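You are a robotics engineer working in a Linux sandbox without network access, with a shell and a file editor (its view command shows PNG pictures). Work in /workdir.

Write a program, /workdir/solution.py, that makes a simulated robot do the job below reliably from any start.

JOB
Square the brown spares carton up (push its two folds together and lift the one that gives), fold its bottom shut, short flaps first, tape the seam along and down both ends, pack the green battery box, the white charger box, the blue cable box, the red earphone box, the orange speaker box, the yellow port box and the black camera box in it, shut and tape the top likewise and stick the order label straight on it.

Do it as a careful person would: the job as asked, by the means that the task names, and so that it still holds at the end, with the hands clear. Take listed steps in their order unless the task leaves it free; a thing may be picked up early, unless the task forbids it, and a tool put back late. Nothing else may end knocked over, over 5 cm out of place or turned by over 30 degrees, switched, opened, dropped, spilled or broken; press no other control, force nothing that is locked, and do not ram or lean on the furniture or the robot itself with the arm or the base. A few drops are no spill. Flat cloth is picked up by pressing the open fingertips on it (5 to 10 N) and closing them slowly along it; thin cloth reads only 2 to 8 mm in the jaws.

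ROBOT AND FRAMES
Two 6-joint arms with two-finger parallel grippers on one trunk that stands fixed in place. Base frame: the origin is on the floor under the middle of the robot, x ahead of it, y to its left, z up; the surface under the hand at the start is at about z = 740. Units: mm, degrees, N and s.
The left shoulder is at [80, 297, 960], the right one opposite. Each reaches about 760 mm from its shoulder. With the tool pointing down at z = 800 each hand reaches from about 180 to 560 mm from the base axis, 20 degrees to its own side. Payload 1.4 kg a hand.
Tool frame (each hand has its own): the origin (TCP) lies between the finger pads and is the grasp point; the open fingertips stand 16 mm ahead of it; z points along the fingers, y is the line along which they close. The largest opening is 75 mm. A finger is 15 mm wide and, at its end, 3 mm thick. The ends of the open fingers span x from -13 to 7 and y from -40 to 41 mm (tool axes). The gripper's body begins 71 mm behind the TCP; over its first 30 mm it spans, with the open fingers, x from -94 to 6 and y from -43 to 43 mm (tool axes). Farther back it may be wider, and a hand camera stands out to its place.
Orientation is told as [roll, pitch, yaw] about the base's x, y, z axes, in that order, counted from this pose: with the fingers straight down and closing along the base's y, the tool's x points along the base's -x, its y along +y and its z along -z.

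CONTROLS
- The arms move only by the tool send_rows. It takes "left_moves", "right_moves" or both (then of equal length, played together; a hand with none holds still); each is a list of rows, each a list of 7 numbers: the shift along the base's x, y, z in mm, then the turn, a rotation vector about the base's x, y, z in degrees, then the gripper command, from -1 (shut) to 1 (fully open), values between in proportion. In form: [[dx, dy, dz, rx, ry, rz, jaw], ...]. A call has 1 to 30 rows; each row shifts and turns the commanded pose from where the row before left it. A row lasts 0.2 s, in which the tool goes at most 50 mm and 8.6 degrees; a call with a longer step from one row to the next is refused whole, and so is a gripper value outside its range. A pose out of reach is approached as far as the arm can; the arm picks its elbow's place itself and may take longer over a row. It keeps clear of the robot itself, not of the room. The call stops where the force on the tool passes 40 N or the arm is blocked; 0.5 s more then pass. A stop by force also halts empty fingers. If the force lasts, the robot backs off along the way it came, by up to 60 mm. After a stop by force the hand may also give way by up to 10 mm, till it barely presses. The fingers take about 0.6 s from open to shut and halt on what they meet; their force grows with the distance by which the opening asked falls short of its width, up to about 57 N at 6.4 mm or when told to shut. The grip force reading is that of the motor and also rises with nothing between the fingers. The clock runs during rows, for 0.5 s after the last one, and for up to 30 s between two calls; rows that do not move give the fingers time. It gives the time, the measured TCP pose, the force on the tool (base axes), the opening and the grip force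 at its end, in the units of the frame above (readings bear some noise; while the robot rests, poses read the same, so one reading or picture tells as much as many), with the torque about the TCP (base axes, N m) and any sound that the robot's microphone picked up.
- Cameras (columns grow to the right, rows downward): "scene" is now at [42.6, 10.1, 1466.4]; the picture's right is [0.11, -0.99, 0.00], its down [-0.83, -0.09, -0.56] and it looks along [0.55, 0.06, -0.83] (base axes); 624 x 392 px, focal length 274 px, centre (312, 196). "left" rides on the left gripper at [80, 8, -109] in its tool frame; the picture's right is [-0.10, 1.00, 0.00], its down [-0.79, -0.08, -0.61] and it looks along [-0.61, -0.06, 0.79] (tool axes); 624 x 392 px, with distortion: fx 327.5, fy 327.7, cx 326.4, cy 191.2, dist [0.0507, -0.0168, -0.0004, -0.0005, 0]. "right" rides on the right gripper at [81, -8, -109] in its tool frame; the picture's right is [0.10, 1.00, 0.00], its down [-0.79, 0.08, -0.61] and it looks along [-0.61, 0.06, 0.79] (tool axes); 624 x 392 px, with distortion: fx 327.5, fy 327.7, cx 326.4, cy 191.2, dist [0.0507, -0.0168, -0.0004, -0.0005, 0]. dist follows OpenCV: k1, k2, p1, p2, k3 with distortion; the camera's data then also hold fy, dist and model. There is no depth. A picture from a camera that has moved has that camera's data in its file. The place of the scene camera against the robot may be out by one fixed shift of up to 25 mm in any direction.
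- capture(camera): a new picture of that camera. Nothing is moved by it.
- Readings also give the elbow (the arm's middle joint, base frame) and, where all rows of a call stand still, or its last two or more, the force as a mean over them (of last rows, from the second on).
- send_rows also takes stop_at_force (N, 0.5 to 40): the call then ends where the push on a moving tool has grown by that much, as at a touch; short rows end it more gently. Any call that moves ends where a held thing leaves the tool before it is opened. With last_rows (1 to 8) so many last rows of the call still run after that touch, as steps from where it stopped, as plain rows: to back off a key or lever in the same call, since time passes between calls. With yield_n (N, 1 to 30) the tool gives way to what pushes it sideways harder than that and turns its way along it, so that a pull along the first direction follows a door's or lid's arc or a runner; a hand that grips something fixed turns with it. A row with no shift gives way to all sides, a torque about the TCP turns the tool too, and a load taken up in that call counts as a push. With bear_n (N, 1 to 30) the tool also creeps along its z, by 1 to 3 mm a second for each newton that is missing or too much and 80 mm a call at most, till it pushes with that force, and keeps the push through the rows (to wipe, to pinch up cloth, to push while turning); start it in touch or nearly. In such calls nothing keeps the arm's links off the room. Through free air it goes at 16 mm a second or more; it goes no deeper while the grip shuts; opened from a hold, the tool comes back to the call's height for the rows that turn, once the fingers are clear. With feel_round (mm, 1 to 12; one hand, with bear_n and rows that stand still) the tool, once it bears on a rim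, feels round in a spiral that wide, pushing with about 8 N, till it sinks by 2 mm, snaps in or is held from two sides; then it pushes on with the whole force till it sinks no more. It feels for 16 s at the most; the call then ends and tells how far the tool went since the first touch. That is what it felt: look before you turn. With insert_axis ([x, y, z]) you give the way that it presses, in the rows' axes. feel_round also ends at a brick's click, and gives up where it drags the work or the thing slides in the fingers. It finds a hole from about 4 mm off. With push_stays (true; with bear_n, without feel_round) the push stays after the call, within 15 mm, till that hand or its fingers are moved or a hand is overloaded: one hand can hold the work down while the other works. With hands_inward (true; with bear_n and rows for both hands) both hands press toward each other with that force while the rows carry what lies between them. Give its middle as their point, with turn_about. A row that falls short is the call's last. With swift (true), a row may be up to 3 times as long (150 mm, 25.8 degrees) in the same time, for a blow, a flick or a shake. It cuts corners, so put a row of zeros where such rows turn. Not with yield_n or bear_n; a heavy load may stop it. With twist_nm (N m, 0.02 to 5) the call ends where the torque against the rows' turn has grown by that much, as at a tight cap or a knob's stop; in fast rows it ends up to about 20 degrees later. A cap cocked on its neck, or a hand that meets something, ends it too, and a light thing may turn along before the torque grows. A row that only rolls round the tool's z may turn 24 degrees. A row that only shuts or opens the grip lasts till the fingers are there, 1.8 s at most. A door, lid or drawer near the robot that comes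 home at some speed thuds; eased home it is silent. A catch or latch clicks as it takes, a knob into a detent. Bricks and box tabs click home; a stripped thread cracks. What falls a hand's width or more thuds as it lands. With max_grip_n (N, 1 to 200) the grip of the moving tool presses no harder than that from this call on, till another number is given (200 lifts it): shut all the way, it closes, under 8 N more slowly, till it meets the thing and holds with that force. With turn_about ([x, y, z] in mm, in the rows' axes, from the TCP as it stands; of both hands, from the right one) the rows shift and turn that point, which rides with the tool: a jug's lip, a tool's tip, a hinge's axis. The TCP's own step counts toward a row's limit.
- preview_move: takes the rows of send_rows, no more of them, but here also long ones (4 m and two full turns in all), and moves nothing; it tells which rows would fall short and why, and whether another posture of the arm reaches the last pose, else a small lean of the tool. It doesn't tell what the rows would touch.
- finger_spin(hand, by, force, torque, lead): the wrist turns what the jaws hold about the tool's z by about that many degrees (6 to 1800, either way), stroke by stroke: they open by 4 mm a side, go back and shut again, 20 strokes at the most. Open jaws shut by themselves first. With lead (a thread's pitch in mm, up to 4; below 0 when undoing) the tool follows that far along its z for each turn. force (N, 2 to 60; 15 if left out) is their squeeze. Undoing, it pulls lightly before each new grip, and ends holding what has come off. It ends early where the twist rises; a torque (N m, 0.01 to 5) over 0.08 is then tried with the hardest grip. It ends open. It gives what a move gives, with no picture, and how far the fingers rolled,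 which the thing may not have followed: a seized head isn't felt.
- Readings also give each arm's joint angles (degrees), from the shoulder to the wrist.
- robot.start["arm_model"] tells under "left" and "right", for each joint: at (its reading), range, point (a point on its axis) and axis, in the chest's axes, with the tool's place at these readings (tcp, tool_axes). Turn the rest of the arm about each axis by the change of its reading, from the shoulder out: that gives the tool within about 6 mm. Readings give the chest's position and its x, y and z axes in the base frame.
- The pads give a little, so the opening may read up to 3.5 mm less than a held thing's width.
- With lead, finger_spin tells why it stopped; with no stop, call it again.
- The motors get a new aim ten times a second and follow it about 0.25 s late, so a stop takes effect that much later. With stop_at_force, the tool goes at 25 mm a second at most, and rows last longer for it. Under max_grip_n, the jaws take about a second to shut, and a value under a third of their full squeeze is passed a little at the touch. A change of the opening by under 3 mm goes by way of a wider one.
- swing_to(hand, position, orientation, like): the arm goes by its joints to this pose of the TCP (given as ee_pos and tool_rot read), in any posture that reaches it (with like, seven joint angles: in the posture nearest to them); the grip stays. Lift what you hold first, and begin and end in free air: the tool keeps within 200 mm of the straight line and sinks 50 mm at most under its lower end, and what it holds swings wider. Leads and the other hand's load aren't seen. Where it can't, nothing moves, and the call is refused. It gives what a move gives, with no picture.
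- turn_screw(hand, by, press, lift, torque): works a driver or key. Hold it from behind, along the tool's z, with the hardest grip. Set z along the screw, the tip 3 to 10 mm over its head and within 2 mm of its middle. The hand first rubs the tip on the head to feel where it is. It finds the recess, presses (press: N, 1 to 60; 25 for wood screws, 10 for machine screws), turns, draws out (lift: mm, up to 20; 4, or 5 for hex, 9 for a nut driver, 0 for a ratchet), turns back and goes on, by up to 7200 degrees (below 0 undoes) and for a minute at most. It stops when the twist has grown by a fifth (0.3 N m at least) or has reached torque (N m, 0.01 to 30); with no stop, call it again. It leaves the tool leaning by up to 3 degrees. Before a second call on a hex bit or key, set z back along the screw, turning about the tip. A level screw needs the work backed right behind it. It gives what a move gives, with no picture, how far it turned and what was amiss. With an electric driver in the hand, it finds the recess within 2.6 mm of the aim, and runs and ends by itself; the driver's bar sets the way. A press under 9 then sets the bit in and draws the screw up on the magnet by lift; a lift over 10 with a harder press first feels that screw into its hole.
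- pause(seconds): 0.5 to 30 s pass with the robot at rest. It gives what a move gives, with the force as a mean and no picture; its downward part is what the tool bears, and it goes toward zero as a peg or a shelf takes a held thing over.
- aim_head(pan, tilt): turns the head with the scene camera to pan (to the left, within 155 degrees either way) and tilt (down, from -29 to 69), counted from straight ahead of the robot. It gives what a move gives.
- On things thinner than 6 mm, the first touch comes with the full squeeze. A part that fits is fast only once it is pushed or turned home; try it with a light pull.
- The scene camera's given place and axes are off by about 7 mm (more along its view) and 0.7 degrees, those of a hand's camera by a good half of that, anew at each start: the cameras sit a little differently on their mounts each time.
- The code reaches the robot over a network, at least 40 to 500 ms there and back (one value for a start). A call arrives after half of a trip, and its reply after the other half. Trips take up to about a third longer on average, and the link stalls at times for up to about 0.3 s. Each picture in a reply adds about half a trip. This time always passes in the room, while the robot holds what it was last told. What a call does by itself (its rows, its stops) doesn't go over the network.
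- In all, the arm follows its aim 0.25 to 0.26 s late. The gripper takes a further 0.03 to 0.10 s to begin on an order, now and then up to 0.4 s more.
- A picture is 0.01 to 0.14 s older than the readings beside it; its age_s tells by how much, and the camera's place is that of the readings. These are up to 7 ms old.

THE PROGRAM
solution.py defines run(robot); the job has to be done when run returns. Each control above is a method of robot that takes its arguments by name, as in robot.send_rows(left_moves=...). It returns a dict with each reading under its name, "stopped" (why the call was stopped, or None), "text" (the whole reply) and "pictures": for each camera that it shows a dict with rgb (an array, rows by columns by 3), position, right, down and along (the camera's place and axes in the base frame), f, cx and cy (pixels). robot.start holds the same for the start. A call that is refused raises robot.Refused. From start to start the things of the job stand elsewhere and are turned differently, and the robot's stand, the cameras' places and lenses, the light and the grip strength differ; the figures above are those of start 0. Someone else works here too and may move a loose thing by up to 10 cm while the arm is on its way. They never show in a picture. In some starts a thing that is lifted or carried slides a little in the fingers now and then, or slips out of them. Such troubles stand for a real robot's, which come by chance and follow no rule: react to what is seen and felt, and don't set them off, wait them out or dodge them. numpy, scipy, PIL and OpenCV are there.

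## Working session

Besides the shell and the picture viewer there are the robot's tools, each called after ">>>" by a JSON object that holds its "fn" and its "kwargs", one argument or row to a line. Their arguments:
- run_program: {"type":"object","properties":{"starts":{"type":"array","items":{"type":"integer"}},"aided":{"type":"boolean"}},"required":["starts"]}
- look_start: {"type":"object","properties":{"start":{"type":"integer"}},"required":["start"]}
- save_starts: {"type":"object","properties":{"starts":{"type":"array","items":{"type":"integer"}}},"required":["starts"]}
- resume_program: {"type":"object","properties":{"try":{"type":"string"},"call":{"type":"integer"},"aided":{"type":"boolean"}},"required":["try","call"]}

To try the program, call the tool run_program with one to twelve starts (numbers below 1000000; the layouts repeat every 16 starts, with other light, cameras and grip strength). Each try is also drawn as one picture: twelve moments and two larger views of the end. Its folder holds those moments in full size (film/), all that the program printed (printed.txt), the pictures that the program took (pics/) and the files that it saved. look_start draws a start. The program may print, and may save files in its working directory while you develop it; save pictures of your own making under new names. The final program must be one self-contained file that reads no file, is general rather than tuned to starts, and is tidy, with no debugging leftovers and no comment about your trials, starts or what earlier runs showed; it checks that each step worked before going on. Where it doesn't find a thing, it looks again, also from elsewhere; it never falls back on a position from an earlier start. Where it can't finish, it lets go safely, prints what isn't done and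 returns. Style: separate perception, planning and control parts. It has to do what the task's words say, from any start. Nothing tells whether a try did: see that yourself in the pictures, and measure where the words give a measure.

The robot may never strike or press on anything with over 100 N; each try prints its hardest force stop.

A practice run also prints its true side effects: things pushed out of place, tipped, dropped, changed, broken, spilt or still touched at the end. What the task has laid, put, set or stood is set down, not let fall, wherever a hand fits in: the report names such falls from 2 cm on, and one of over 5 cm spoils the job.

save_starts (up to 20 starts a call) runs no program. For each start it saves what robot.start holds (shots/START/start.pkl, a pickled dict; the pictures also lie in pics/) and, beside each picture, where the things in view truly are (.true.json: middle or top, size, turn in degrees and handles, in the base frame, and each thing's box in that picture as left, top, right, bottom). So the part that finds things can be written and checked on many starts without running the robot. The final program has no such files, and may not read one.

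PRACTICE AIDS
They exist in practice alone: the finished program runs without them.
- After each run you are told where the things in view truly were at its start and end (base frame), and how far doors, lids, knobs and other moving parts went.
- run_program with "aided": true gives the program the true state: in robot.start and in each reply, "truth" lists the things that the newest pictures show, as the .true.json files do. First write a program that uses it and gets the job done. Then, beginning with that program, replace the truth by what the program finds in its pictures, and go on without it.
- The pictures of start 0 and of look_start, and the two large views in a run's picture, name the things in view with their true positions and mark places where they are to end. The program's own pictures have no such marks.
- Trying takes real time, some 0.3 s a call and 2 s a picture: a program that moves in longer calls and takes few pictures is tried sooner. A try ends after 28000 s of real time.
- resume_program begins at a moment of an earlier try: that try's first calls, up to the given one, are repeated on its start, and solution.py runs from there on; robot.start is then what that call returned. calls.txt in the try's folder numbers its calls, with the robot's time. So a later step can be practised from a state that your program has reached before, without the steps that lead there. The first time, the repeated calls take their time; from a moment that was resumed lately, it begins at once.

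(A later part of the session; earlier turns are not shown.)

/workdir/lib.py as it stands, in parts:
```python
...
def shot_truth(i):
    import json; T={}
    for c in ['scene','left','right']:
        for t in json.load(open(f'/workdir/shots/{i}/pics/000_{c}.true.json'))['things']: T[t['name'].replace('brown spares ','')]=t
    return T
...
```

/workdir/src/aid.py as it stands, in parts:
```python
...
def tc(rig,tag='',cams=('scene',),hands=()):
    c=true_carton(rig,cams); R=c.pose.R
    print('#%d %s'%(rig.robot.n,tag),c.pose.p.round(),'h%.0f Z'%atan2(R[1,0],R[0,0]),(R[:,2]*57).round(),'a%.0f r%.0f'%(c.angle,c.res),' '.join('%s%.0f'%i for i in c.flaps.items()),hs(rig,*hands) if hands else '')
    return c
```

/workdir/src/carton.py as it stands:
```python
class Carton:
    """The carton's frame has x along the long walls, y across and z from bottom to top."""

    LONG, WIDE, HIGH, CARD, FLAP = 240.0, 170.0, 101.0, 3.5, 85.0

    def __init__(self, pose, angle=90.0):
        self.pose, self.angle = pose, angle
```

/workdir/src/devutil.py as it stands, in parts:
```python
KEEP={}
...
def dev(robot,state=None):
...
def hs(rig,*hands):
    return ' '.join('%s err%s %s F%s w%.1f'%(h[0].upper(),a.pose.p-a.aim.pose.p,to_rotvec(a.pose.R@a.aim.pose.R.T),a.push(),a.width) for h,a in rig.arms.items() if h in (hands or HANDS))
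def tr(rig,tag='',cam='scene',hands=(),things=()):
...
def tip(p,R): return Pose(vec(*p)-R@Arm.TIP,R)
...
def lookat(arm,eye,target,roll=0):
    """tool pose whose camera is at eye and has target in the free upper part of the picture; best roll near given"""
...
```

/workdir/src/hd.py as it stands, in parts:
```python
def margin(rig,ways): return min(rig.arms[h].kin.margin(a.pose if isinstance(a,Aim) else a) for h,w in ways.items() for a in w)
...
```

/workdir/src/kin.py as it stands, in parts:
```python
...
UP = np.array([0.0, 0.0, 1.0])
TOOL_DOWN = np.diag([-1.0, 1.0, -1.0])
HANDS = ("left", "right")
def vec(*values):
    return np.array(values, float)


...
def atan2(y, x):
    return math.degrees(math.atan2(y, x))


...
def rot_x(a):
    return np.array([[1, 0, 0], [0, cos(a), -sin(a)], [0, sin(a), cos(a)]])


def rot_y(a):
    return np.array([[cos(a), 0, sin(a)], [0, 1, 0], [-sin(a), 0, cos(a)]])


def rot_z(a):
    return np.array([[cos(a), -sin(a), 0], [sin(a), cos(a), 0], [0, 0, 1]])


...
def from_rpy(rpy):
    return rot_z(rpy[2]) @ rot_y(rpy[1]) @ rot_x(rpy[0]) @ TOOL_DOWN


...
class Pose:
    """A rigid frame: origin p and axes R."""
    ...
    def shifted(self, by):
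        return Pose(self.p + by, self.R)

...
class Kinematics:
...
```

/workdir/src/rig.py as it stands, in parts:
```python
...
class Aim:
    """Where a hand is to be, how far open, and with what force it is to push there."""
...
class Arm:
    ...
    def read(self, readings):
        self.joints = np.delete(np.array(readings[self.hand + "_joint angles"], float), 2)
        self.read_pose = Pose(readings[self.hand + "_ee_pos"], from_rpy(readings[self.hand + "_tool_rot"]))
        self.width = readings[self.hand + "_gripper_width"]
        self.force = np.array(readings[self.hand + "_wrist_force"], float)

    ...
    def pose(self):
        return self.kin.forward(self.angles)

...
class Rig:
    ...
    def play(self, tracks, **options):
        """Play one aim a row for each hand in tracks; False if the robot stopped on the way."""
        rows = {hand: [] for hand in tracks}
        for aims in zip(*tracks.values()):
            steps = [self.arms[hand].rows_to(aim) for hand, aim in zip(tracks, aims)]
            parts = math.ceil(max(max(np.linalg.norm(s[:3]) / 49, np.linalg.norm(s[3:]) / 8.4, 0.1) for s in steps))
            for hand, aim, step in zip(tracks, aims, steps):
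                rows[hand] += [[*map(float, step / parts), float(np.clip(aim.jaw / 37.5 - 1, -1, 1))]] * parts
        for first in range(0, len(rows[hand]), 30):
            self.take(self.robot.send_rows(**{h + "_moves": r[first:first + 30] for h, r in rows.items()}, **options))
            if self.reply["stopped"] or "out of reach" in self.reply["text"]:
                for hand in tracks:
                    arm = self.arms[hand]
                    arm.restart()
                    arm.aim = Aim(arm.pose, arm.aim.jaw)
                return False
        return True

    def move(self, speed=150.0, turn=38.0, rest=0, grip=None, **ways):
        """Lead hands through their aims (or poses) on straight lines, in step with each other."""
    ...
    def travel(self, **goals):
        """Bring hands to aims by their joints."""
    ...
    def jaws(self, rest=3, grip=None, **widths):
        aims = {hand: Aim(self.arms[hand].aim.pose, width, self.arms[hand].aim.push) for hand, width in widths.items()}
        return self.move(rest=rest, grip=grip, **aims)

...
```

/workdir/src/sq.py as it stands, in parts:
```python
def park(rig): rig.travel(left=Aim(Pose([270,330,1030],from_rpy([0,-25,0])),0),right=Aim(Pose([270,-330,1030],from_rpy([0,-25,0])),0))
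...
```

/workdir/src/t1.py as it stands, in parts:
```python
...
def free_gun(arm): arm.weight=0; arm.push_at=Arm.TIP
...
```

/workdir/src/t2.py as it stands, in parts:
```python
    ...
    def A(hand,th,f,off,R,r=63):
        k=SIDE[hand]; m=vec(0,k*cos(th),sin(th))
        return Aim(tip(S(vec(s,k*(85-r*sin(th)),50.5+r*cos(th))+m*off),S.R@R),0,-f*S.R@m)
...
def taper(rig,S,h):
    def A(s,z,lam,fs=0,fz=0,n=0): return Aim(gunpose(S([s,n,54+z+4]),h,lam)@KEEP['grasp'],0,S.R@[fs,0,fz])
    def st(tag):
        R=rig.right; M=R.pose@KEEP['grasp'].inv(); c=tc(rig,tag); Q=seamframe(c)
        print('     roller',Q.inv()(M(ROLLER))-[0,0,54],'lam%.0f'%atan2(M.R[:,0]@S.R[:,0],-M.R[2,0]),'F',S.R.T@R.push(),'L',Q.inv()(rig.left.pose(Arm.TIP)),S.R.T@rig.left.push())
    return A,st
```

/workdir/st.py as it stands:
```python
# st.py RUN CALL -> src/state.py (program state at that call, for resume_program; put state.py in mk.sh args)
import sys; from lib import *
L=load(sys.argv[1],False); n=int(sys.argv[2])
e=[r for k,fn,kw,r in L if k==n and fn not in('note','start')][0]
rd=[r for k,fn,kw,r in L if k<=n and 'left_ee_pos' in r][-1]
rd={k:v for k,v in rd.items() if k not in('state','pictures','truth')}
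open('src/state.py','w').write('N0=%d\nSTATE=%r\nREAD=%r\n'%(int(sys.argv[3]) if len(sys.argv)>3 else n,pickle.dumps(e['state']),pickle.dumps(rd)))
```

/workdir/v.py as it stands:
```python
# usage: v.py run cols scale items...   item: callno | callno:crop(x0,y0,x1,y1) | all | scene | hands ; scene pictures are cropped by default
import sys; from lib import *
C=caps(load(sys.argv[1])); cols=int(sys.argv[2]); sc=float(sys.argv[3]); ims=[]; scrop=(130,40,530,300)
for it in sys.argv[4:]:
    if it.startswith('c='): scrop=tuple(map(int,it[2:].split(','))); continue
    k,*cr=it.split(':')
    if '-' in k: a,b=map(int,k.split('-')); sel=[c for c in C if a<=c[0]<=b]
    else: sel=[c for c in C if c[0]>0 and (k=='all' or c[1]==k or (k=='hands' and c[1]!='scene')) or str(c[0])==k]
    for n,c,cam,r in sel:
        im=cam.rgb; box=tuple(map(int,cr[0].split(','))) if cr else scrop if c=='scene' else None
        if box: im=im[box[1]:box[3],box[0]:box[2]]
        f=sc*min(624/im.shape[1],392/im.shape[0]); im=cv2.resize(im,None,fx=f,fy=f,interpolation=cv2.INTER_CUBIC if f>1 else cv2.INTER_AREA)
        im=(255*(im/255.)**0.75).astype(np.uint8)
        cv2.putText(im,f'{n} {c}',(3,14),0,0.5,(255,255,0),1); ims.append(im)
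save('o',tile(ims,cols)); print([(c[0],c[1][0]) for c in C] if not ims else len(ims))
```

```bash
cd /workdir && python3 - <<'EOF'
s=open('src/rig.py').read()
s=s.replace('''            if self.reply["stopped"] or "out of reach" in self.reply["text"]:
                for hand in tracks:''','''            halted = [h for h in tracks if self.reply["stopped"] or h + " hand out of reach" in self.reply["text"]]
            if halted:
                for hand in halted:''')
open('src/rig.py','w').write(s)
EOF
cat > src/e13.py <<'EOF'
def run(robot):
    robot,rig=dev(robot)
    S=KEEP['S']; h=atan2(S.R[1,0],S.R[0,0]); A,st=taper(rig,S,h)
    L=rig.left.aim; RS=S.R@from_rpy([-38,-20,0]); side=tip(S([10,60,57]),RS); print(rig.left.kin.margin(side))
    rig.move(right=A(85,8,22,0,-6),left=[Aim(L.pose,None,-UP*3),L.pose.shifted(S.R@[-5,0,12])],speed=60); st('lifted')
    rig.move(left=[L.pose.shifted(S.R@[-20,80,20]),Aim(side.shifted(S.R@[-40,40,25]),0),side.shifted(UP*12)])
    LA=lambda f,fz=10:Aim(side,0,S.R@[f,0,-fz])
    rig.move(left=[LA(0,2),LA(0,6),LA(0,10)],speed=40); st('aside')
    rig.move(right=[A(60,8,26,0,-6),A(-100,8,38,0,-6)],speed=60); st('along')
    rig.move(right=[A(-116,8,41,0,-3),A(-127,7,43,0,-1),A(-135,0,45,1,0),A(-136,-12,47,2),A(-136,-24,47,4)],left=[LA(0,12),LA(0,14),LA(-1,14),LA(-1,14),LA(-2,14)],speed=30); st('corner')
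    rig.move(right=A(-136,-62,47,5),left=LA(-3,14),speed=40); st('down')
    for lam in (42,37,32,27):
        rig.move(right=A(-136,-62,lam,5),turn=15); st('tilt%d'%lam)
        if 'snap' in rig.reply.get('heard',''): break
    rig.move(right=[A(-138,-62,lam-3,0),A(-160,-62,25,0)],left=LA(0,14),speed=40); st('off')
    rig.move(right=A(-165,40,25,0),left=[side,side.shifted(S.R@[0,60,60])],speed=80); st('away')
    g=Pose([442,-323,769],rot_z(80))@KEEP['grasp']
    rig.move(right=A(0,50,25,n=-170)); rig.travel(right=g.shifted(UP*170)); rig.move(right=g.shifted(UP*12),speed=100); rig.move(right=g,speed=25)
    free_gun(rig.right); rig.jaws(right=0,rest=1); rig.jaws(right=50); rig.move(right=g.shifted(UP*150)); park(rig); tr(rig,things=['gun'])
    for hand,eye,at in (('left',[-260,60,120],[-120,0,10]),('right',[215,-90,170],[120,0,10])):
        rig.travel(**{hand:Aim(lookat(rig.arms[hand],S(eye),S(at)),75)}); robot.capture(camera=hand); park(rig)
    tc(rig)
EOF
python3 st.py 26 138 && bash mk.sh state.py carton.py aid.py sq.py hd.py gun0.py t1.py t2.py e13.py
```

```text
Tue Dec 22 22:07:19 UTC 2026
```

>>> {"fn": "resume_program", "kwargs": {
  "try": "026_start8",
  "call": 138,
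  "aided": true
}}

```text
start 8: the program ran to its end; ended at 405 s after 37 calls; force stops 0; side effects: none; picture: runs/029_start8/film.png
truly, at the start (base frame, mm): brown spares carton middle [387.0, 98.0, 742.0], turned -89.0 degrees; green battery box middle [584.0, 106.0, 749.0], turned -150.0 degrees; brown spares carton inside top [342.0, 97.0, 828.0], turned -89.0 degrees; white charger box middle [265.0, 300.0, 757.0], turned -74.0 degrees; blue cable box middle [436.0, 268.0, 752.0], turned -98.0 degrees; red earphone box middle [364.0, 380.0, 754.0], turned -163.0 degrees; orange speaker box middle [585.0, 222.0, 753.0], turned 178.0 degrees; yellow port box middle [310.0, -267.0, 750.0], turned -60.0 degrees; black camera box middle [575.0, 364.0, 751.0], turned 25.0 degrees; order label middle [651.0, -319.0, 815.0], turned -134.0 degrees; brown spares carton back bottom flap middle [295.0, -73.0, 752.0], turned to 0.0 degrees (shut 90.0, open 0.0); brown spares carton front bottom flap middle [293.0, 96.0, 742.0], turned to 0.0 degrees (shut 90.0, open 0.0); brown spares carton back wall middle [389.0, -72.0, 752.0], turned to 178.0 degrees (shut 90.0, open 0.0); brown spares carton left bottom flap middle [296.0, 132.0, 749.0], turned to 0.0 degrees (shut 90.0, open 0.0); brown spares carton left wall middle [386.0, 133.0, 749.0], turned to 2.0 degrees (shut 90.0, open 0.0); brown spares carton back top flap middle [482.0, -71.0, 752.0], turned to 0.0 degrees (shut 90.0, open 0.0)
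truly, at the end (base frame, mm): brown spares carton middle [360.0, -58.0, 876.0], turned -23.0 degrees; green battery box middle [584.0, 106.0, 749.0], turned -150.0 degrees; brown spares carton inside top [395.0, 22.0, 921.0], turned -23.0 degrees; white charger box middle [265.0, 300.0, 757.0], turned -74.0 degrees; blue cable box middle [436.0, 268.0, 752.0], turned -98.0 degrees; red earphone box middle [364.0, 380.0, 754.0], turned -163.0 degrees; orange speaker box middle [585.0, 222.0, 753.0], turned 178.0 degrees; yellow port box middle [310.0, -267.0, 750.0], turned -60.0 degrees; black camera box middle [575.0, 364.0, 751.0], turned 25.0 degrees; order label middle [651.0, -319.0, 815.0], turned -134.0 degrees; brown spares carton left wall middle [286.0, 70.0, 876.0], turned to 87.9 degrees (shut 90.0, open 0.0); brown spares carton left bottom flap middle [325.0, 51.0, 922.0], turned to 91.9 degrees (shut 90.0, open 0.0); brown spares carton back wall middle [435.0, 99.0, 876.0], turned to 92.1 degrees (shut 90.0, open 0.0); red tape gun middle [443.0, -326.0, 769.0], turned 79.0 degrees; brown spares carton back bottom flap middle [417.0, 60.0, 927.0], turned to 90.3 degrees (shut 90.0, open 0.0); brown spares carton front bottom flap middle [377.0, -18.0, 927.0], turned to 90.3 degrees (shut 90.0, open 0.0)
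truly, parts that move: brown spares carton back bottom flap turns from 90 (shut) to 0 (open) degrees: 0 at the start, 0 to 90.4 on the way, 90.3 at the end; brown spares carton front bottom flap turns from 90 (shut) to 0 (open) degrees: 0 at the start, 0 to 90.3 on the way, 90.3 at the end; brown spares carton back wall turns from 90 (shut) to 0 (open) degrees: 178 at the start, 92.1 to 178 on the way, 92.1 at the end; brown spares carton left bottom flap turns from 90 (shut) to 0 (open) degrees: 0 at the start, 0 to 92 on the way, 91.9 at the end; brown spares carton left wall turns from 90 (shut) to 0 (open) degrees: 2 at the start, 2 to 87.9 on the way, 87.9 at the end; brown spares carton back top flap turns from 90 (shut) to 0 (open) degrees: 0 at the start, 0 to 0 on the way, 0 at the end; brown spares carton right bottom flap turns from 90 (shut) to 0 (open) degrees: 92.8 at the start, 92.8 to 92.8 on the way, 92.8 at the end; brown spares carton left top flap turns from 90 (shut) to 0 (open) degrees: 0.4 at the start, 0.4 to 0.4 on the way, 0.4 at the end
33.569176236917485
#140 lifted [395.  15. 876.] h155 Z [ -0.   0. -57.] a88 r1 bb90 fb90 lb92 rb93 ft1 lt0 
     roller [89.9 -3.  11.8] lam22 F [-0.3  0.1 -6.1] L [-52.    4.   67.4] [ 0.3  0.1 -0.6]
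#143 aside [395.  15. 876.] h155 Z [ -0.   0. -57.] a88 r0 bb90 fb90 lb92 rb93 
     roller [89.3 -2.9 11.5] lam22 F [-0.3  0.1 -6.1] L [ 8.7 57.9 55.9] [ 0.3  0.8 -8.6]
   #144 !! heard: rip, rip, rip
#145 along [395.  14. 876.] h155 Z [ -0.  -0. -57.] a88 r0 bb90 fb90 lb92 rb93 
     roller [-94.   -2.3  11.1] lam38 F [-1.4 -1.6 -4.6] L [ 8.6 57.7 56.1] [ 0.3  0.8 -8.7]
   #146 !! heard: rip
#147 corner [395.  14. 876.] h155 Z [ -0.   0. -57.] a88 r0 bb90 fb90 lb92 rb93 
     roller [-128.6    5.     5. ] lam49 F [ 4.9  1.1 -3.9] L [10.1 56.6 56.2] [ -2.1   1.1 -12.8]
#149 down [395.  14. 876.] h155 Z [ -0.   0. -57.] a88 r0 bb90 fb90 lb92 rb93 
     roller [-70.9 -27.6   9.1] lam61 F [  4.8   2.6 -10.1] L [10.2 56.6 55.7] [ -3.2   1.2 -12.7]
#151 tilt42 [395.  14. 876.] h155 Z [ -0.   0. -57.] a88 r0 bb90 fb90 lb92 rb93 
     roller [-56.8 -27.7   9.5] lam56 F [ 1.8  1.5 -8.7] L [10.1 56.3 55.9] [ -3.2   1.2 -12.8]
#153 tilt37 [395.  14. 876.] h155 Z [ -0.   0. -57.] a88 r0 bb90 fb90 lb92 rb93 
     roller [-51.5 -21.6  10. ] lam51 F [ 1.2  1.7 -8.5] L [10.1 56.3 55.9] [ -3.2   1.2 -12.8]
   #154 !! heard: snap, rip
#155 tilt32 [395.  14. 876.] h155 Z [ -0.   0. -57.] a88 r0 bb90 fb90 lb92 rb93 
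     roller [-48.4 -11.9  11. ] lam46 F [ 0.8  1.9 -8.3] L [10.1 56.3 55.9] [ -3.2   1.2 -12.8]
   #156 !! heard: rip
#157 off [395.  14. 876.] h155 Z [ -0.   0. -57.] a88 r0 bb90 fb90 lb92 rb93 
     roller [-164.2   13.6  -30.6] lam24 F [ 1.4  3.3 -5.2] L [ 9.5 56.1 56.7] [ -0.1   1.1 -13. ]
#159 away [395.  14. 876.] h155 Z [  0.  -0. -57.] a88 r0 bb90 fb90 lb92 rb93 
     roller [-168.7    2.3   43.5] lam24 F [ 0.  -0.9  0.7] L [  8.7 120.4 118.4] [ 0.1 -0.3 -0.1]
   #160 !! heard: snap
#168 386s  ([356.0, -63.0, 876.0], -25.0, 90) bbf=90 Fbf=90 lbf=91 bw=92 lw=87 | L err[-1.9 -2.3  2.5] [ 0.2 -0.6  0.4] F[ 0.6  0.5 -1.7] w0.1 R err[-2.6 -0.9  2. ] [ 0.  -0.6 -0.6] F[ 0.7  0.2 -1.8] w0.0
     {'name': 'red tape gun', 'centre': [443.0, -326.0, 769.0], 'size': [307.0, 125.0, 58.0], 'yaw': 79.0, 'tilt': 0, 'foot_top_z': [740.0, 798.0], 'handles': [[443.0, -421.0, 769.0]]}
#175  [398.  21. 876.] h156 Z [  0.  -0. -57.] a88 r1 bb90 fb90 lb92
```

```bash
cd /workdir && python3 v.py 29 2 1 c=160,60,480,260 157 168 hands
```

```text
5
```

View /workdir/pics/o.png

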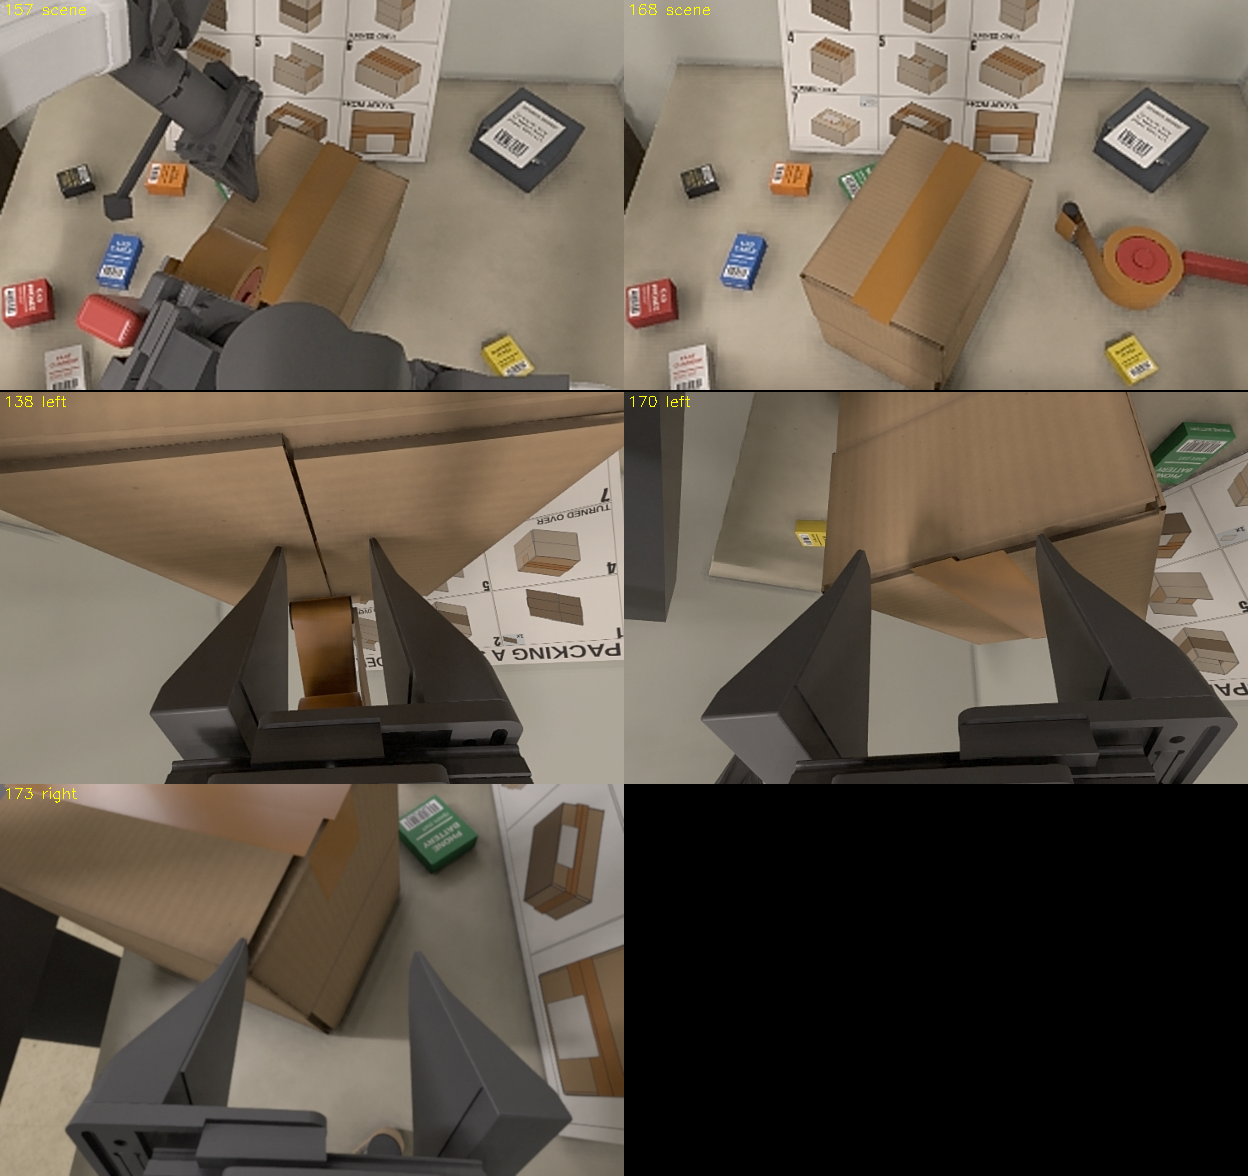

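```bash
cd /workdir && python3 - <<'EOF'
s=open('src/e13.py').read()
a=s.index("    rig.move(right=[A(60,8"); b=s.index("    rig.move(right=A(-165,40")
s=s[:a]+'''    rig.move(right=[A(60,8,26,-1,-6),A(40,8,28,-1,-6),A(35,8,28),A(30,30,28),A(-10,30,30),A(-15,8,31),A(-20,8,31,-1,-6)],speed=60); st('hop')
    rig.move(right=[A(-100,8,38,-1,-6)],speed=60); st('along')
    rig.move(right=[A(-116,8,41,-1,-3),A(-127,8,43,-1,-1),A(-140,4,45,-1,0),A(-144,-16,47,0,-0.5)],left=LA(0,14),speed=30); st('corner')
    rig.move(right=[A(-136,-20,47,2),A(-136,-20,47,4)],left=LA(-2,14),speed=30); st('in')
    rig.move(right=A(-136,-62,47,5,-1),left=LA(-3,14),speed=40); st('down')
    for lam in (42,37,32,27,20,12):
        rig.move(right=A(-136,-62,lam,5),turn=15); st('tilt%d'%lam)
        if 'snap' in rig.reply.get('heard',''): break
    rig.move(right=[A(-138,-62,lam-3,0),A(-160,-62,25,0)],left=LA(0,14),speed=40); st('off')
'''+s[b:]
s=s.replace(",('right',[215,-90,170],[120,0,10]))",",('left',[-40,60,190],[0,0,54]))").replace("[-260,60,120],[-120,0,10]","[-270,20,90],[-120,0,30]")
open('src/e13.py','w').write(s)
EOF
bash mk.sh state.py carton.py aid.py sq.py hd.py gun0.py t1.py t2.py e13.py
```

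```text
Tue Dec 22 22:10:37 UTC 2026
```

>>> {"fn": "resume_program", "kwargs": {
  "try": "026_start8",
  "call": 138,
  "aided": true
}}

```text
start 8: the program ran to its end; ended at 404 s after 39 calls; force stops 0; side effects: none; picture: runs/030_start8/film.png
truly, at the start (base frame, mm): brown spares carton middle [387.0, 98.0, 742.0], turned -89.0 degrees; green battery box middle [584.0, 106.0, 749.0], turned -150.0 degrees; brown spares carton inside top [342.0, 97.0, 828.0], turned -89.0 degrees; white charger box middle [265.0, 300.0, 757.0], turned -74.0 degrees; blue cable box middle [436.0, 268.0, 752.0], turned -98.0 degrees; red earphone box middle [364.0, 380.0, 754.0], turned -163.0 degrees; orange speaker box middle [585.0, 222.0, 753.0], turned 178.0 degrees; yellow port box middle [310.0, -267.0, 750.0], turned -60.0 degrees; black camera box middle [575.0, 364.0, 751.0], turned 25.0 degrees; order label middle [651.0, -319.0, 815.0], turned -134.0 degrees; brown spares carton back bottom flap middle [295.0, -73.0, 752.0], turned to 0.0 degrees (shut 90.0, open 0.0); brown spares carton front bottom flap middle [293.0, 96.0, 742.0], turned to 0.0 degrees (shut 90.0, open 0.0); brown spares carton back wall middle [389.0, -72.0, 752.0], turned to 178.0 degrees (shut 90.0, open 0.0); brown spares carton left bottom flap middle [296.0, 132.0, 749.0], turned to 0.0 degrees (shut 90.0, open 0.0); brown spares carton left wall middle [386.0, 133.0, 749.0], turned to 2.0 degrees (shut 90.0, open 0.0); brown spares carton back top flap middle [482.0, -71.0, 752.0], turned to 0.0 degrees (shut 90.0, open 0.0)
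truly, at the end (base frame, mm): brown spares carton middle [356.0, -64.0, 876.0], turned -25.0 degrees; green battery box middle [584.0, 106.0, 749.0], turned -150.0 degrees; brown spares carton inside top [392.0, 15.0, 921.0], turned -25.0 degrees; white charger box middle [265.0, 300.0, 757.0], turned -74.0 degrees; blue cable box middle [436.0, 268.0, 752.0], turned -98.0 degrees; red earphone box middle [364.0, 380.0, 754.0], turned -163.0 degrees; orange speaker box middle [585.0, 222.0, 753.0], turned 178.0 degrees; yellow port box middle [310.0, -267.0, 750.0], turned -60.0 degrees; black camera box middle [575.0, 364.0, 751.0], turned 25.0 degrees; order label middle [651.0, -319.0, 815.0], turned -134.0 degrees; brown spares carton left wall middle [285.0, 65.0, 876.0], turned to 87.9 degrees (shut 90.0, open 0.0); brown spares carton left bottom flap middle [323.0, 46.0, 922.0], turned to 91.9 degrees (shut 90.0, open 0.0); red tape gun middle [441.0, -325.0, 769.0], turned 79.0 degrees; brown spares carton back bottom flap middle [416.0, 52.0, 927.0], turned to 90.3 degrees (shut 90.0, open 0.0); brown spares carton front bottom flap middle [374.0, -24.0, 927.0], turned to 90.2 degrees (shut 90.0, open 0.0); brown spares carton left top flap middle [285.0, 65.0, 787.0], turned to 0.4 degrees (shut 90.0, open 0.0)
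truly, parts that move: brown spares carton back bottom flap turns from 90 (shut) to 0 (open) degrees: 0 at the start, 0 to 90.4 on the way, 90.3 at the end; brown spares carton front bottom flap turns from 90 (shut) to 0 (open) degrees: 0 at the start, 0 to 90.3 on the way, 90.2 at the end; brown spares carton back wall turns from 90 (shut) to 0 (open) degrees: 178 at the start, 92.1 to 178 on the way, 92.1 at the end; brown spares carton left bottom flap turns from 90 (shut) to 0 (open) degrees: 0 at the start, 0 to 92 on the way, 91.9 at the end; brown spares carton left wall turns from 90 (shut) to 0 (open) degrees: 2 at the start, 2 to 87.9 on the way, 87.9 at the end; brown spares carton back top flap turns from 90 (shut) to 0 (open) degrees: 0 at the start, 0 to 0 on the way, 0 at the end; brown spares carton right bottom flap turns from 90 (shut) to 0 (open) degrees: 92.8 at the start, 92.8 to 92.8 on the way, 92.8 at the end; brown spares carton left top flap turns from 90 (shut) to 0 (open) degrees: 0.4 at the start, 0.4 to 0.4 on the way, 0.4 at the end
0.   0. -57.] a88 r1 bb90 fb90 lb92 rb93 ft1 lt0 
     roller [89.9 -3.  11.8] lam22 F [-0.3  0.1 -6.1] L [-52.    4.   67.4] [ 0.3  0.1 -0.6]
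#143 aside [395.  15. 876.] h155 Z [ -0.   0. -57.] a88 r0 bb90 fb90 lb92 rb93 
     roller [89.3 -2.9 11.5] lam22 F [-0.3  0.1 -6.1] L [ 8.7 57.9 55.9] [ 0.3  0.8 -8.6]
   #144 !! heard: rip, snap, rip
#145 hop [395.  14. 876.] h155 Z [ -0.  -0. -57.] a88 r0 bb90 fb90 lb92 rb93 
     roller [-22.3   1.2  12.8] lam31 F [-0.8 -0.1 -6.1] L [ 8.6 57.7 56.1] [ 0.3  0.8 -8.7]
   #146 !! heard: rip, rip
#147 along [395.  14. 876.] h155 Z [ -0.  -0. -57.] a88 r0 bb90 fb90 lb92 rb93 
     roller [-110.     4.4   10.7] lam36 F [-0.1  0.1 -6.4] L [ 8.6 57.7 56.1] [ 0.3  0.8 -8.7]
#149 corner [395.  14. 876.] h155 Z [ -0.   0. -57.] a88 r0 bb90 fb90 lb92 rb93 
     roller [-149.6   -1.1  -16.6] lam46 F [ 1.   0.9 -0.8] L [ 9.  57.2 55.6] [  0.1   0.8 -13.1]
   #150 !! heard: rip
#151 in [395.  14. 876.] h155 Z [ -0.   0. -57.] a88 r0 bb90 fb90 lb92 rb93 
     roller [-138.2   -0.9  -17.3] lam47 F [ 4.8  0.8 -0.7] L [10.1 56.6 56.2] [ -2.1   1.1 -12.8]
   #152 !! heard: rip
#153 down [395.  14. 876.] h155 Z [ -0.   0. -57.] a88 r0 bb90 fb90 lb92 rb93 
     roller [-139.2   -0.8  -57.8] lam47 F [ 6.1  1.3 -2. ] L [ 9.3 56.5 54.7] [ -3.4   1.3 -12.5]
#155 tilt42 [395.  14. 876.] h155 Z [ -0.   0. -57.] a88 r0 bb90 fb90 lb92 rb93 
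     roller [-139.4    1.3  -58. ] lam41 F [ 6.   0.9 -1.3] L [ 9.3 56.5 54.7] [ -3.4   1.3 -12.5]
   #156 !! heard: snap
#157 tilt37 [395.  14. 876.] h155 Z [ -0.   0. -57.] a88 r0 bb90 fb90 lb92 rb93 
     roller [-141.7    2.   -55.4] lam36 F [ 7.1  2.4 -3.3] L [ 9.4 56.4 55.4] [ -3.3   1.2 -12.6]
#159 off [395.  14. 876.] h155 Z [ -0.   0. -57.] a88 r0 bb90 fb90 lb92 rb93 
     roller [-160.9    4.2  -55. ] lam25 F [ 0.1 -0.2 -0.7] L [ 9.5 56.3 56.4] [ -0.2   1.2 -12.8]
#161 away [395.  14. 876.] h155 Z [  0.   0. -57.] a88 r1 bb90 fb90 lb92 rb93 
     roller [-168.5    0.7   43.1] lam24 F [ 0.2 -0.4  0. ] L [ 12.4 120.4 118.8] [-0.7  0.2  0.5]
#170 389s  ([356.0, -64.0, 876.0], -25.0, 90) bbf=90 Fbf=90 lbf=91 bw=92 lw=87 | L err[-2.3 -2.1  2.4] [-0.2 -0.6 -0. ] F[ 0.7  0.4 -1.8] w0.1 R err[-3.2 -0.6  2.5] [ 0.4 -0.8 -1.1] F[ 0.9  0.2 -2.3] w0.0
     {'name': 'red tape gun', 'centre': [441.0, -325.0, 769.0], 'size': [307.0, 125.0, 58.0], 'yaw': 79.0, 'tilt': 0, 'foot_top_z': [740.0, 798.0], 'handles': [[440.0, -420.0, 769.0]]}
#177  [395.  14. 876.] h155 Z [  0.   0. -57.] a88 r1 bb90 fb90 lb92 lt0
```

```bash
cd /workdir && python3 v.py 30 2 1 c=220,90,420,240 170 172
```

```text
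2
```

View /workdir/pics/o.png

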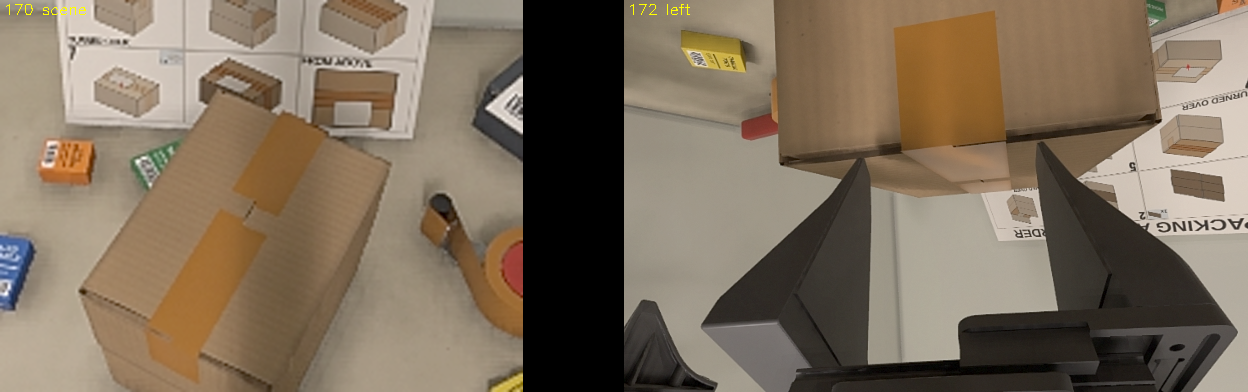

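```bash
cd /workdir
cat > a7.py <<'EOF'
from lib import *
K={h:Kinematics(h) for h in HANDS}
def rng(h,cx,cy,z,yaw,half,lean,mode):
    s=-K[h].side; F=Pose([cx,cy,z],rot_z(yaw)); ok=[]
    for t in range(-180,181,5):
        R=F.R@rot_y(t)@rot_x(-s*lean)@rot_z(mode*s)@TOOL_DOWN
        m=min(K[h].margin(Pose(F([0,s*(half+g),0])-R@vec(-3,0,16),R)) for g in (0,35))
        if m>6: ok.append(t)
    return '%4d..%3d'%(min(ok),max(ok)) if ok else '    -    '
for yaw,half in ((0,123),(-28,88),(-14,88),(0,88)):
  for cx in (400,470):
    for z in (810,870):
      print(yaw,half,cx,z,' | '.join('%d/%d '%(lean,mode)+' '.join(rng(h,cx,0,z,yaw,half,lean,mode) for h in HANDS) for lean,mode in ((35,0),(47,-90),(42,90))))
EOF
timeout 200 python3 a7.py
```

```text
0 123 400 810 35/0  -65.. 30  -65.. 30 | 47/-90  -55.. 35  -55.. 35 | 42/90  -60.. 35  -60.. 35
0 123 400 870 35/0  -75.. 20  -75.. 20 | 47/-90  -65.. 25  -65.. 25 | 42/90  -65.. 30  -65.. 30
0 123 470 810 35/0  -70.. 15  -70.. 15 | 47/-90  -65.. 20  -65.. 20 | 42/90  -65.. 25  -65.. 25
0 123 470 870 35/0  -80.. 10  -80.. 10 | 47/-90  -70.. 15  -70.. 15 | 42/90  -75.. 20  -75.. 20
-28 88 400 810 35/0  -75..  0  -65.. 70 | 47/-90  -75..-70  -50.. 75 | 42/90  -80..  0     -    
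-28 88 400 870 35/0  -80.. -5  -70.. 65 | 47/-90  -80..-70  -55.. 75 | 42/90  -85.. -5     -    
-28 88 470 810 35/0  -85..-15  -65.. 60 | 47/-90  -80..-70  -55.. 70 | 42/90  -85..-15     -    
-28 88 470 870 35/0  -85..-20  -75.. 55 | 47/-90  -85..-70  -65.. 65 | 42/90  -90..-20     -    
-14 88 400 810 35/0  -70.. 15  -60.. 50 | 47/-90  -65.. 20  -50.. 55 | 42/90  -70.. 20   60.. 60
-14 88 400 870 35/0  -75.. 10  -65.. 45 | 47/-90  -70.. 10  -50.. 50 | 42/90  -75.. 15     -    
-14 88 470 810 35/0  -75..  0  -65.. 35 | 47/-90  -70..  5  -55.. 45 | 42/90  -80..  5  -55..-50
-14 88 470 870 35/0  -85.. -5  -75.. 30 | 47/-90  -75..  0  -65.. 40 | 42/90  -85..  0  -65..-50
0 88 400 810 35/0  -65.. 30  -65.. 30 | 47/-90  -55.. 35  -55.. 35 | 42/90  -55.. 40  -55.. 40
0 88 400 870 35/0  -75.. 25  -75.. 25 | 47/-90  -65.. 30  -65.. 30 | 42/90  -65.. 35  -65.. 35
0 88 470 810 35/0  -70.. 15  -70.. 15 | 47/-90  -65.. 25  -65.. 25 | 42/90  -65.. 25  -65.. 25
0 88 470 870 35/0  -80.. 10  -80.. 10 | 47/-90  -70.. 20  -70.. 20 | 42/90  -75.. 20  -75.. 20
```

```bash
cd /workdir && cat > a8.py <<'EOF'
from lib import *
K={h:Kinematics(h) for h in HANDS}
sizes={}
for i in range(16):
    T=shot_truth(i); out=[]
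    for n,t in T.items():
        if not n.endswith(' box'): continue
        sizes.setdefault(n,set()).add(tuple(t['size']))
        h='left' if t['centre'][1]>0 else 'right'; ok={0:set(),90:set()}
        for k in (0,90,180,270):
            for p in range(-10,51,5):
                P=Pose([*t['centre'][:2],762],from_rpy([0,-p,t['yaw']+90+k]))
                if min(K[h].margin(P),K[h].margin(P.shifted(UP*50)))>3: ok[k%180].add(p)
        if t['size'][1]>65: ok[90]=set()
        out.append('%s%d,%d:%s/%s'%(n[:3],*t['centre'][:2],min(ok[0],default='X'),min(ok[90],default='X')))
    c=T.get('carton'); g=T.get('red tape gun'); l=T.get('order label'); b=T.get('carton leaflet')
    f=lambda t:t and '%d,%d,%d'%(*t['centre'][:2],t['yaw'])
    print(i,'C',f(c),'G',f(g),'L',f(l),'B',f(b),'|',' '.join(out))
print(sizes)
EOF
timeout 200 python3 a8.py
```

```text
0 C 473,75,-93 G None L 728,-385,-133 B None | gre448,280:-10/X whi670,267:35/X blu664,361:50/X red353,334:-10/-10 ora561,253:5/-10 yel396,-295:-10/-10 bla667,99:X/40
1 C 481,-13,-78 G None L 728,-431,-120 B None | gre421,178:-10/X whi668,93:40/X blu521,216:-10/X red330,151:-10/-10 ora680,304:35/X yel378,-378:-10/-10 bla624,223:25/30
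2 C 448,99,-99 G None L 737,-326,-131 B None | gre677,-11:X/X whi407,331:-10/-10 blu658,340:X/X red370,406:-10/-10 ora528,292:-10/-5 yel375,-242:-10/-10 bla571,376:10/10
3 C 438,-83,-75 G None L 682,-482,-143 B None | gre665,106:X/X whi424,133:-10/-10 blu422,255:-10/X red501,237:-10/-5 ora559,123:15/15 yel307,-421:-10/-10 bla314,229:-10/-10 ope560,450:-10/X
4 C 420,-19,-111 G None L 635,-394,-132 B None | gre414,179:-10/X whi275,161:-10/-10 blu539,227:0/X red274,308:-10/-10 ora556,314:5/-10 yel325,-331:-10/-10 bla428,282:-10/-10
5 C 387,41,-94 G None L 642,-343,-136 B None | gre399,232:-10/X whi295,263:-10/-10 blu578,71:X/X red258,353:-10/-10 ora505,296:-10/-5 yel297,-343:-10/-10 bla492,211:-10/-5
6 C 395,74,-92 G None L 645,-331,-124 B None | gre420,323:-10/X whi292,290:-10/-10 blu575,249:-10/X red258,402:-10/-10 ora539,353:-5/0 yel265,-277:-10/-10 bla398,413:-10/-10
7 C 523,-87,-100 G None L None B None | gre547,227:5/X whi379,130:-10/-10 blu722,-102:X/X red421,231:-10/-10 ora678,191:X/40 yel480,-414:-10/-10 bla743,35:X/X
8 C 387,98,-89 G None L 651,-319,-134 B None | gre584,106:25/X whi265,300:-10/-10 blu436,268:-10/X red364,380:-10/-10 ora585,222:-10/15 yel310,-267:-10/-10 bla575,364:-10/10
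9 C 514,-56,-88 G None L None B None | gre501,157:-5/X whi382,141:-10/-10 blu596,129:25/X red398,241:-10/-10 ora646,226:X/30 yel400,-434:-10/-10 bla512,246:-5/-10 ope610,450:X/X
10 C 435,95,-90 G None L 671,-288,-132 B None | gre506,274:-10/X whi635,372:25/X blu637,126:X/X red317,343:-10/-10 ora418,407:-10/-10 yel334,-258:-10/-10 bla650,221:45/30
11 C 443,59,-92 G None L 659,-309,-127 B None | gre350,286:-10/X whi427,401:-10/-10 blu513,240:-5/X red248,265:-10/-10 ora539,401:0/0 yel291,-266:-10/-10 bla322,396:-10/-10
12 C 411,-13,-88 G None L 641,-430,-135 B None | gre467,193:-10/X whi581,145:-10/20 blu591,327:X/X red292,251:-10/-10 ora272,159:-10/-10 yel288,-342:-10/-10 bla381,210:-10/-10
13 C 485,-22,-97 G None L 749,-395,-138 B None | gre647,178:X/X whi418,159:-10/-10 blu641,-160:35/X red543,206:0/5 ora556,314:-10/5 yel393,-358:-10/-10 bla362,262:-10/-10
14 C 384,27,-89 G None L 663,-357,-122 B None | gre382,243:-10/X whi529,246:0/-10 blu591,34:30/X red274,233:-10/-10 ora591,138:-10/20 yel309,-320:-10/-10 bla527,343:-10/0
15 C 442,14,-76 G None L 748,-350,-127 B None | gre480,229:-10/X whi363,198:-10/-10 blu599,231:15/X red333,285:-10/-10 ora536,362:0/-10 yel345,-327:-10/-10 bla421,325:-10/-10
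{'green battery box': {(54.0, 72.0, 18.0)}, 'white charger box': {(46.0, 62.0, 34.0)}, 'blue cable box': {(40.0, 76.0, 24.0)}, 'red earphone box': {(52.0, 58.0, 28.0)}, 'orange speaker box': {(44.0, 56.0, 26.0)}, 'yellow port box': {(42.0, 52.0, 20.0)}, 'black camera box': {(38.0, 48.0, 22.0)}, 'open hand-over box': {(190.0, 170.0, 45.0)}}
```

```bash
cd /workdir
cat > src/e15.py <<'EOF'
def run(robot):
    robot,rig=dev(robot); R=rig.right
    Lb=Pose([651,-319,815],rot_z(-44))
    def st(tag,cams=('right',)):
        for c in cams: T={t['name']:t for t in robot.capture(camera=c)['truth']}.get('order label',{})
        print(robot.n,tag,[T.get(k) for k in('centre','yaw','tilt','size','foot_top_z')],R.pose.p,hs(rig,'right'))
    for eye in ([-170,-40,50],[-80,-110,90]):
        rig.travel(right=Aim(lookat(R,Lb(eye),Lb([-45,0,0])).shifted(UP*45),75)); st('look')
    def G(skew,dip,roll,back=0,z=0):
        Rr=Lb.R@rot_z(skew)@from_rpy([0,dip-90,0])@rot_z(roll); return tip(Lb([-40,-10,z])-Rr[:,2]*back,Rr)
    for roll in(90,-90): print([round(R.kin.margin(G(45,20,roll,b))) for b in (0,40)],G(45,20,roll).R[:,0])
    g=lambda b,z=0:G(45,20,90,b,z)
    rig.travel(right=Aim(g(50,120),26)); rig.move(right=g(50,-10),speed=80); st('before',('scene','right'))
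    rig.move(right=g(0,-2),speed=30,rest=1); st('at')
    rig.jaws(right=0,grip=15); st('shut')
    rig.move(right=g(0,15),speed=20); st('up15',('scene','right'))
    rig.move(right=g(0,40).shifted(Lb.R@[-20,0,0]),speed=20); st('up40',('scene','right'))
    rig.move(right=g(0,120).shifted(Lb.R@[-40,0,0]),speed=40); st('up120',('scene','right'))
EOF
python3 st.py 30 177 && bash mk.sh state.py carton.py aid.py sq.py hd.py gun0.py t1.py t2.py e15.py
```

```text
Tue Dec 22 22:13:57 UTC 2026
```

>>> {"fn": "resume_program", "kwargs": {
  "try": "030_start8",
  "call": 177,
  "aided": true
}}

```text
start 8: the program ran to its end; ended at 435 s after 21 calls; force stops 0; side effects: pk label is still touched; picture: runs/031_start8/film.png
truly, at the start (base frame, mm): brown spares carton middle [387.0, 98.0, 742.0], turned -89.0 degrees; green battery box middle [584.0, 106.0, 749.0], turned -150.0 degrees; brown spares carton inside top [342.0, 97.0, 828.0], turned -89.0 degrees; white charger box middle [265.0, 300.0, 757.0], turned -74.0 degrees; blue cable box middle [436.0, 268.0, 752.0], turned -98.0 degrees; red earphone box middle [364.0, 380.0, 754.0], turned -163.0 degrees; orange speaker box middle [585.0, 222.0, 753.0], turned 178.0 degrees; yellow port box middle [310.0, -267.0, 750.0], turned -60.0 degrees; black camera box middle [575.0, 364.0, 751.0], turned 25.0 degrees; order label middle [651.0, -319.0, 815.0], turned -134.0 degrees; brown spares carton back bottom flap middle [295.0, -73.0, 752.0], turned to 0.0 degrees (shut 90.0, open 0.0); brown spares carton front bottom flap middle [293.0, 96.0, 742.0], turned to 0.0 degrees (shut 90.0, open 0.0); brown spares carton back wall middle [389.0, -72.0, 752.0], turned to 178.0 degrees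 (shut 90.0, open 0.0); brown spares carton left bottom flap middle [296.0, 132.0, 749.0], turned to 0.0 degrees (shut 90.0, open 0.0); brown spares carton left wall middle [386.0, 133.0, 749.0], turned to 2.0 degrees (shut 90.0, open 0.0); brown spares carton back top flap middle [482.0, -71.0, 752.0], turned to 0.0 degrees (shut 90.0, open 0.0)
truly, at the end (base frame, mm): brown spares carton middle [356.0, -64.0, 876.0], turned -25.0 degrees; green battery box middle [584.0, 106.0, 749.0], turned -150.0 degrees; brown spares carton inside top [392.0, 15.0, 921.0], turned -25.0 degrees; white charger box middle [265.0, 300.0, 757.0], turned -74.0 degrees; blue cable box middle [436.0, 268.0, 752.0], turned -98.0 degrees; red earphone box middle [364.0, 380.0, 754.0], turned -163.0 degrees; orange speaker box middle [585.0, 222.0, 753.0], turned 178.0 degrees; yellow port box middle [310.0, -267.0, 750.0], turned -60.0 degrees; black camera box middle [575.0, 364.0, 751.0], turned 25.0 degrees; order label middle [612.0, -292.0, 904.0], turned -133.0 degrees; label feeder middle [669.0, -337.0, 777.0], turned -134.0 degrees; red tape gun middle [441.0, -325.0, 769.0], turned 79.0 degrees; brown spares carton right wall middle [506.0, -37.0, 876.0], turned to 87.9 degrees (shut 90.0, open 0.0); brown spares carton right bottom flap middle [467.0, -18.0, 921.0], turned to 92.8 degrees (shut 90.0, open 0.0); brown spares carton left wall middle [285.0, 65.0, 876.0], turned to 87.9 degrees (shut 90.0, open 0.0); brown spares carton left bottom flap middle [323.0, 46.0, 922.0], turned to 91.9 degrees (shut 90.0, open 0.0)
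truly, parts that move: brown spares carton back bottom flap turns from 90 (shut) to 0 (open) degrees: 0 at the start, 0 to 90.4 on the way, 90.3 at the end; brown spares carton front bottom flap turns from 90 (shut) to 0 (open) degrees: 0 at the start, 0 to 90.3 on the way, 90.2 at the end; brown spares carton back wall turns from 90 (shut) to 0 (open) degrees: 178 at the start, 92.1 to 178 on the way, 92.1 at the end; brown spares carton left bottom flap turns from 90 (shut) to 0 (open) degrees: 0 at the start, 0 to 92 on the way, 91.9 at the end; brown spares carton left wall turns from 90 (shut) to 0 (open) degrees: 2 at the start, 2 to 87.9 on the way, 87.9 at the end; brown spares carton back top flap turns from 90 (shut) to 0 (open) degrees: 0 at the start, 0 to 0 on the way, 0 at the end; brown spares carton right bottom flap turns from 90 (shut) to 0 (open) degrees: 92.8 at the start, 92.8 to 92.8 on the way, 92.8 at the end; brown spares carton left top flap turns from 90 (shut) to 0 (open) degrees: 0.4 at the start, 0.4 to 0.4 on the way, 0.4 at the end
179 look [[651.0, -319.0, 815.0], -134.0, 0, [76.0, 114.0, 0.0], [814.0, 816.0]] [ 613.5 -288.   892. ] R err[-8.   1.2 -4.5] [0.3 1.2 0.5] F[ 0.1 -0.2  0.4] w75.1
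181 look [[651.0, -319.0, 815.0], -134.0, 0, [76.0, 114.0, 0.0], [814.0, 816.0]] [ 625.9 -283.   904.2] R err[-0.8  0.4  6.6] [ 0.3 -0.7 -0.2] F[ 0.   0.  -1.1] w75.1
[28, 23] [-0.  1. -0.]
[27, 23] [ 0. -1. -0.]
185 before [[651.0, -319.0, 815.0], -134.0, 0, [76.0, 114.0, 0.0], [814.0, 816.0]] [ 550.6 -298.5  824. ] R err[-2.6 -2.  -3.6] [ 0.3  0.8 -1. ] F[ 0.3  0.4 -0. ] w26.1
187 at [[651.0, -319.0, 815.0], -134.0, 0, [76.0, 114.0, 0.0], [814.0, 816.0]] [ 600.1 -297.6  824.2] R err[-0.1 -1.9  5.7] [ 0.3 -1.1 -0.9] F[ 1.4  0.5 -1.3] w26.1
189 shut [[655.0, -319.0, 824.0], -134.0, 10, [76.0, 114.0, 0.0], [815.0, 833.0]] [ 604.7 -296.7  835.1] R err[ 4.5 -1.1 16.6] [ 0.5 -3.8 -0.5] F[ 1.5  0.4 -2.6] w0.3
192 up15 [[650.0, -319.0, 826.0], -133.0, 13, [76.0, 114.0, 0.0], [815.0, 836.0]] [ 599.8 -297.2  838.5] R err[-0.4 -1.5  3. ] [ 0.7 -1.5 -0.9] F[ 1.2  0.4 -1.8] w0.3
195 up40 [[632.0, -306.0, 835.0], -133.0, 20, [76.0, 114.0, 0.0], [815.0, 855.0]] [ 583.5 -283.7  856. ] R err[-2.3 -2.  -4.4] [ 0.3 -0.2 -0.7] F[ 1.3  0.5 -1.3] w0.3
198 up120 [[612.0, -292.0, 904.0], -133.0, 34, [76.0, 114.0, 0.0], [869.0, 938.0]] [ 569.5 -270.   940.7] R err[-1.9 -2.1  0.2] [ 0.5 -0.8 -0.6] F[ 3.   0.8 -2. ] w0.3
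```

```bash
cd /workdir && python3 v.py 31 3 0.75 c=370,60,530,160 179 181 185 187 189 195 194 197 198
```

```text
9
```

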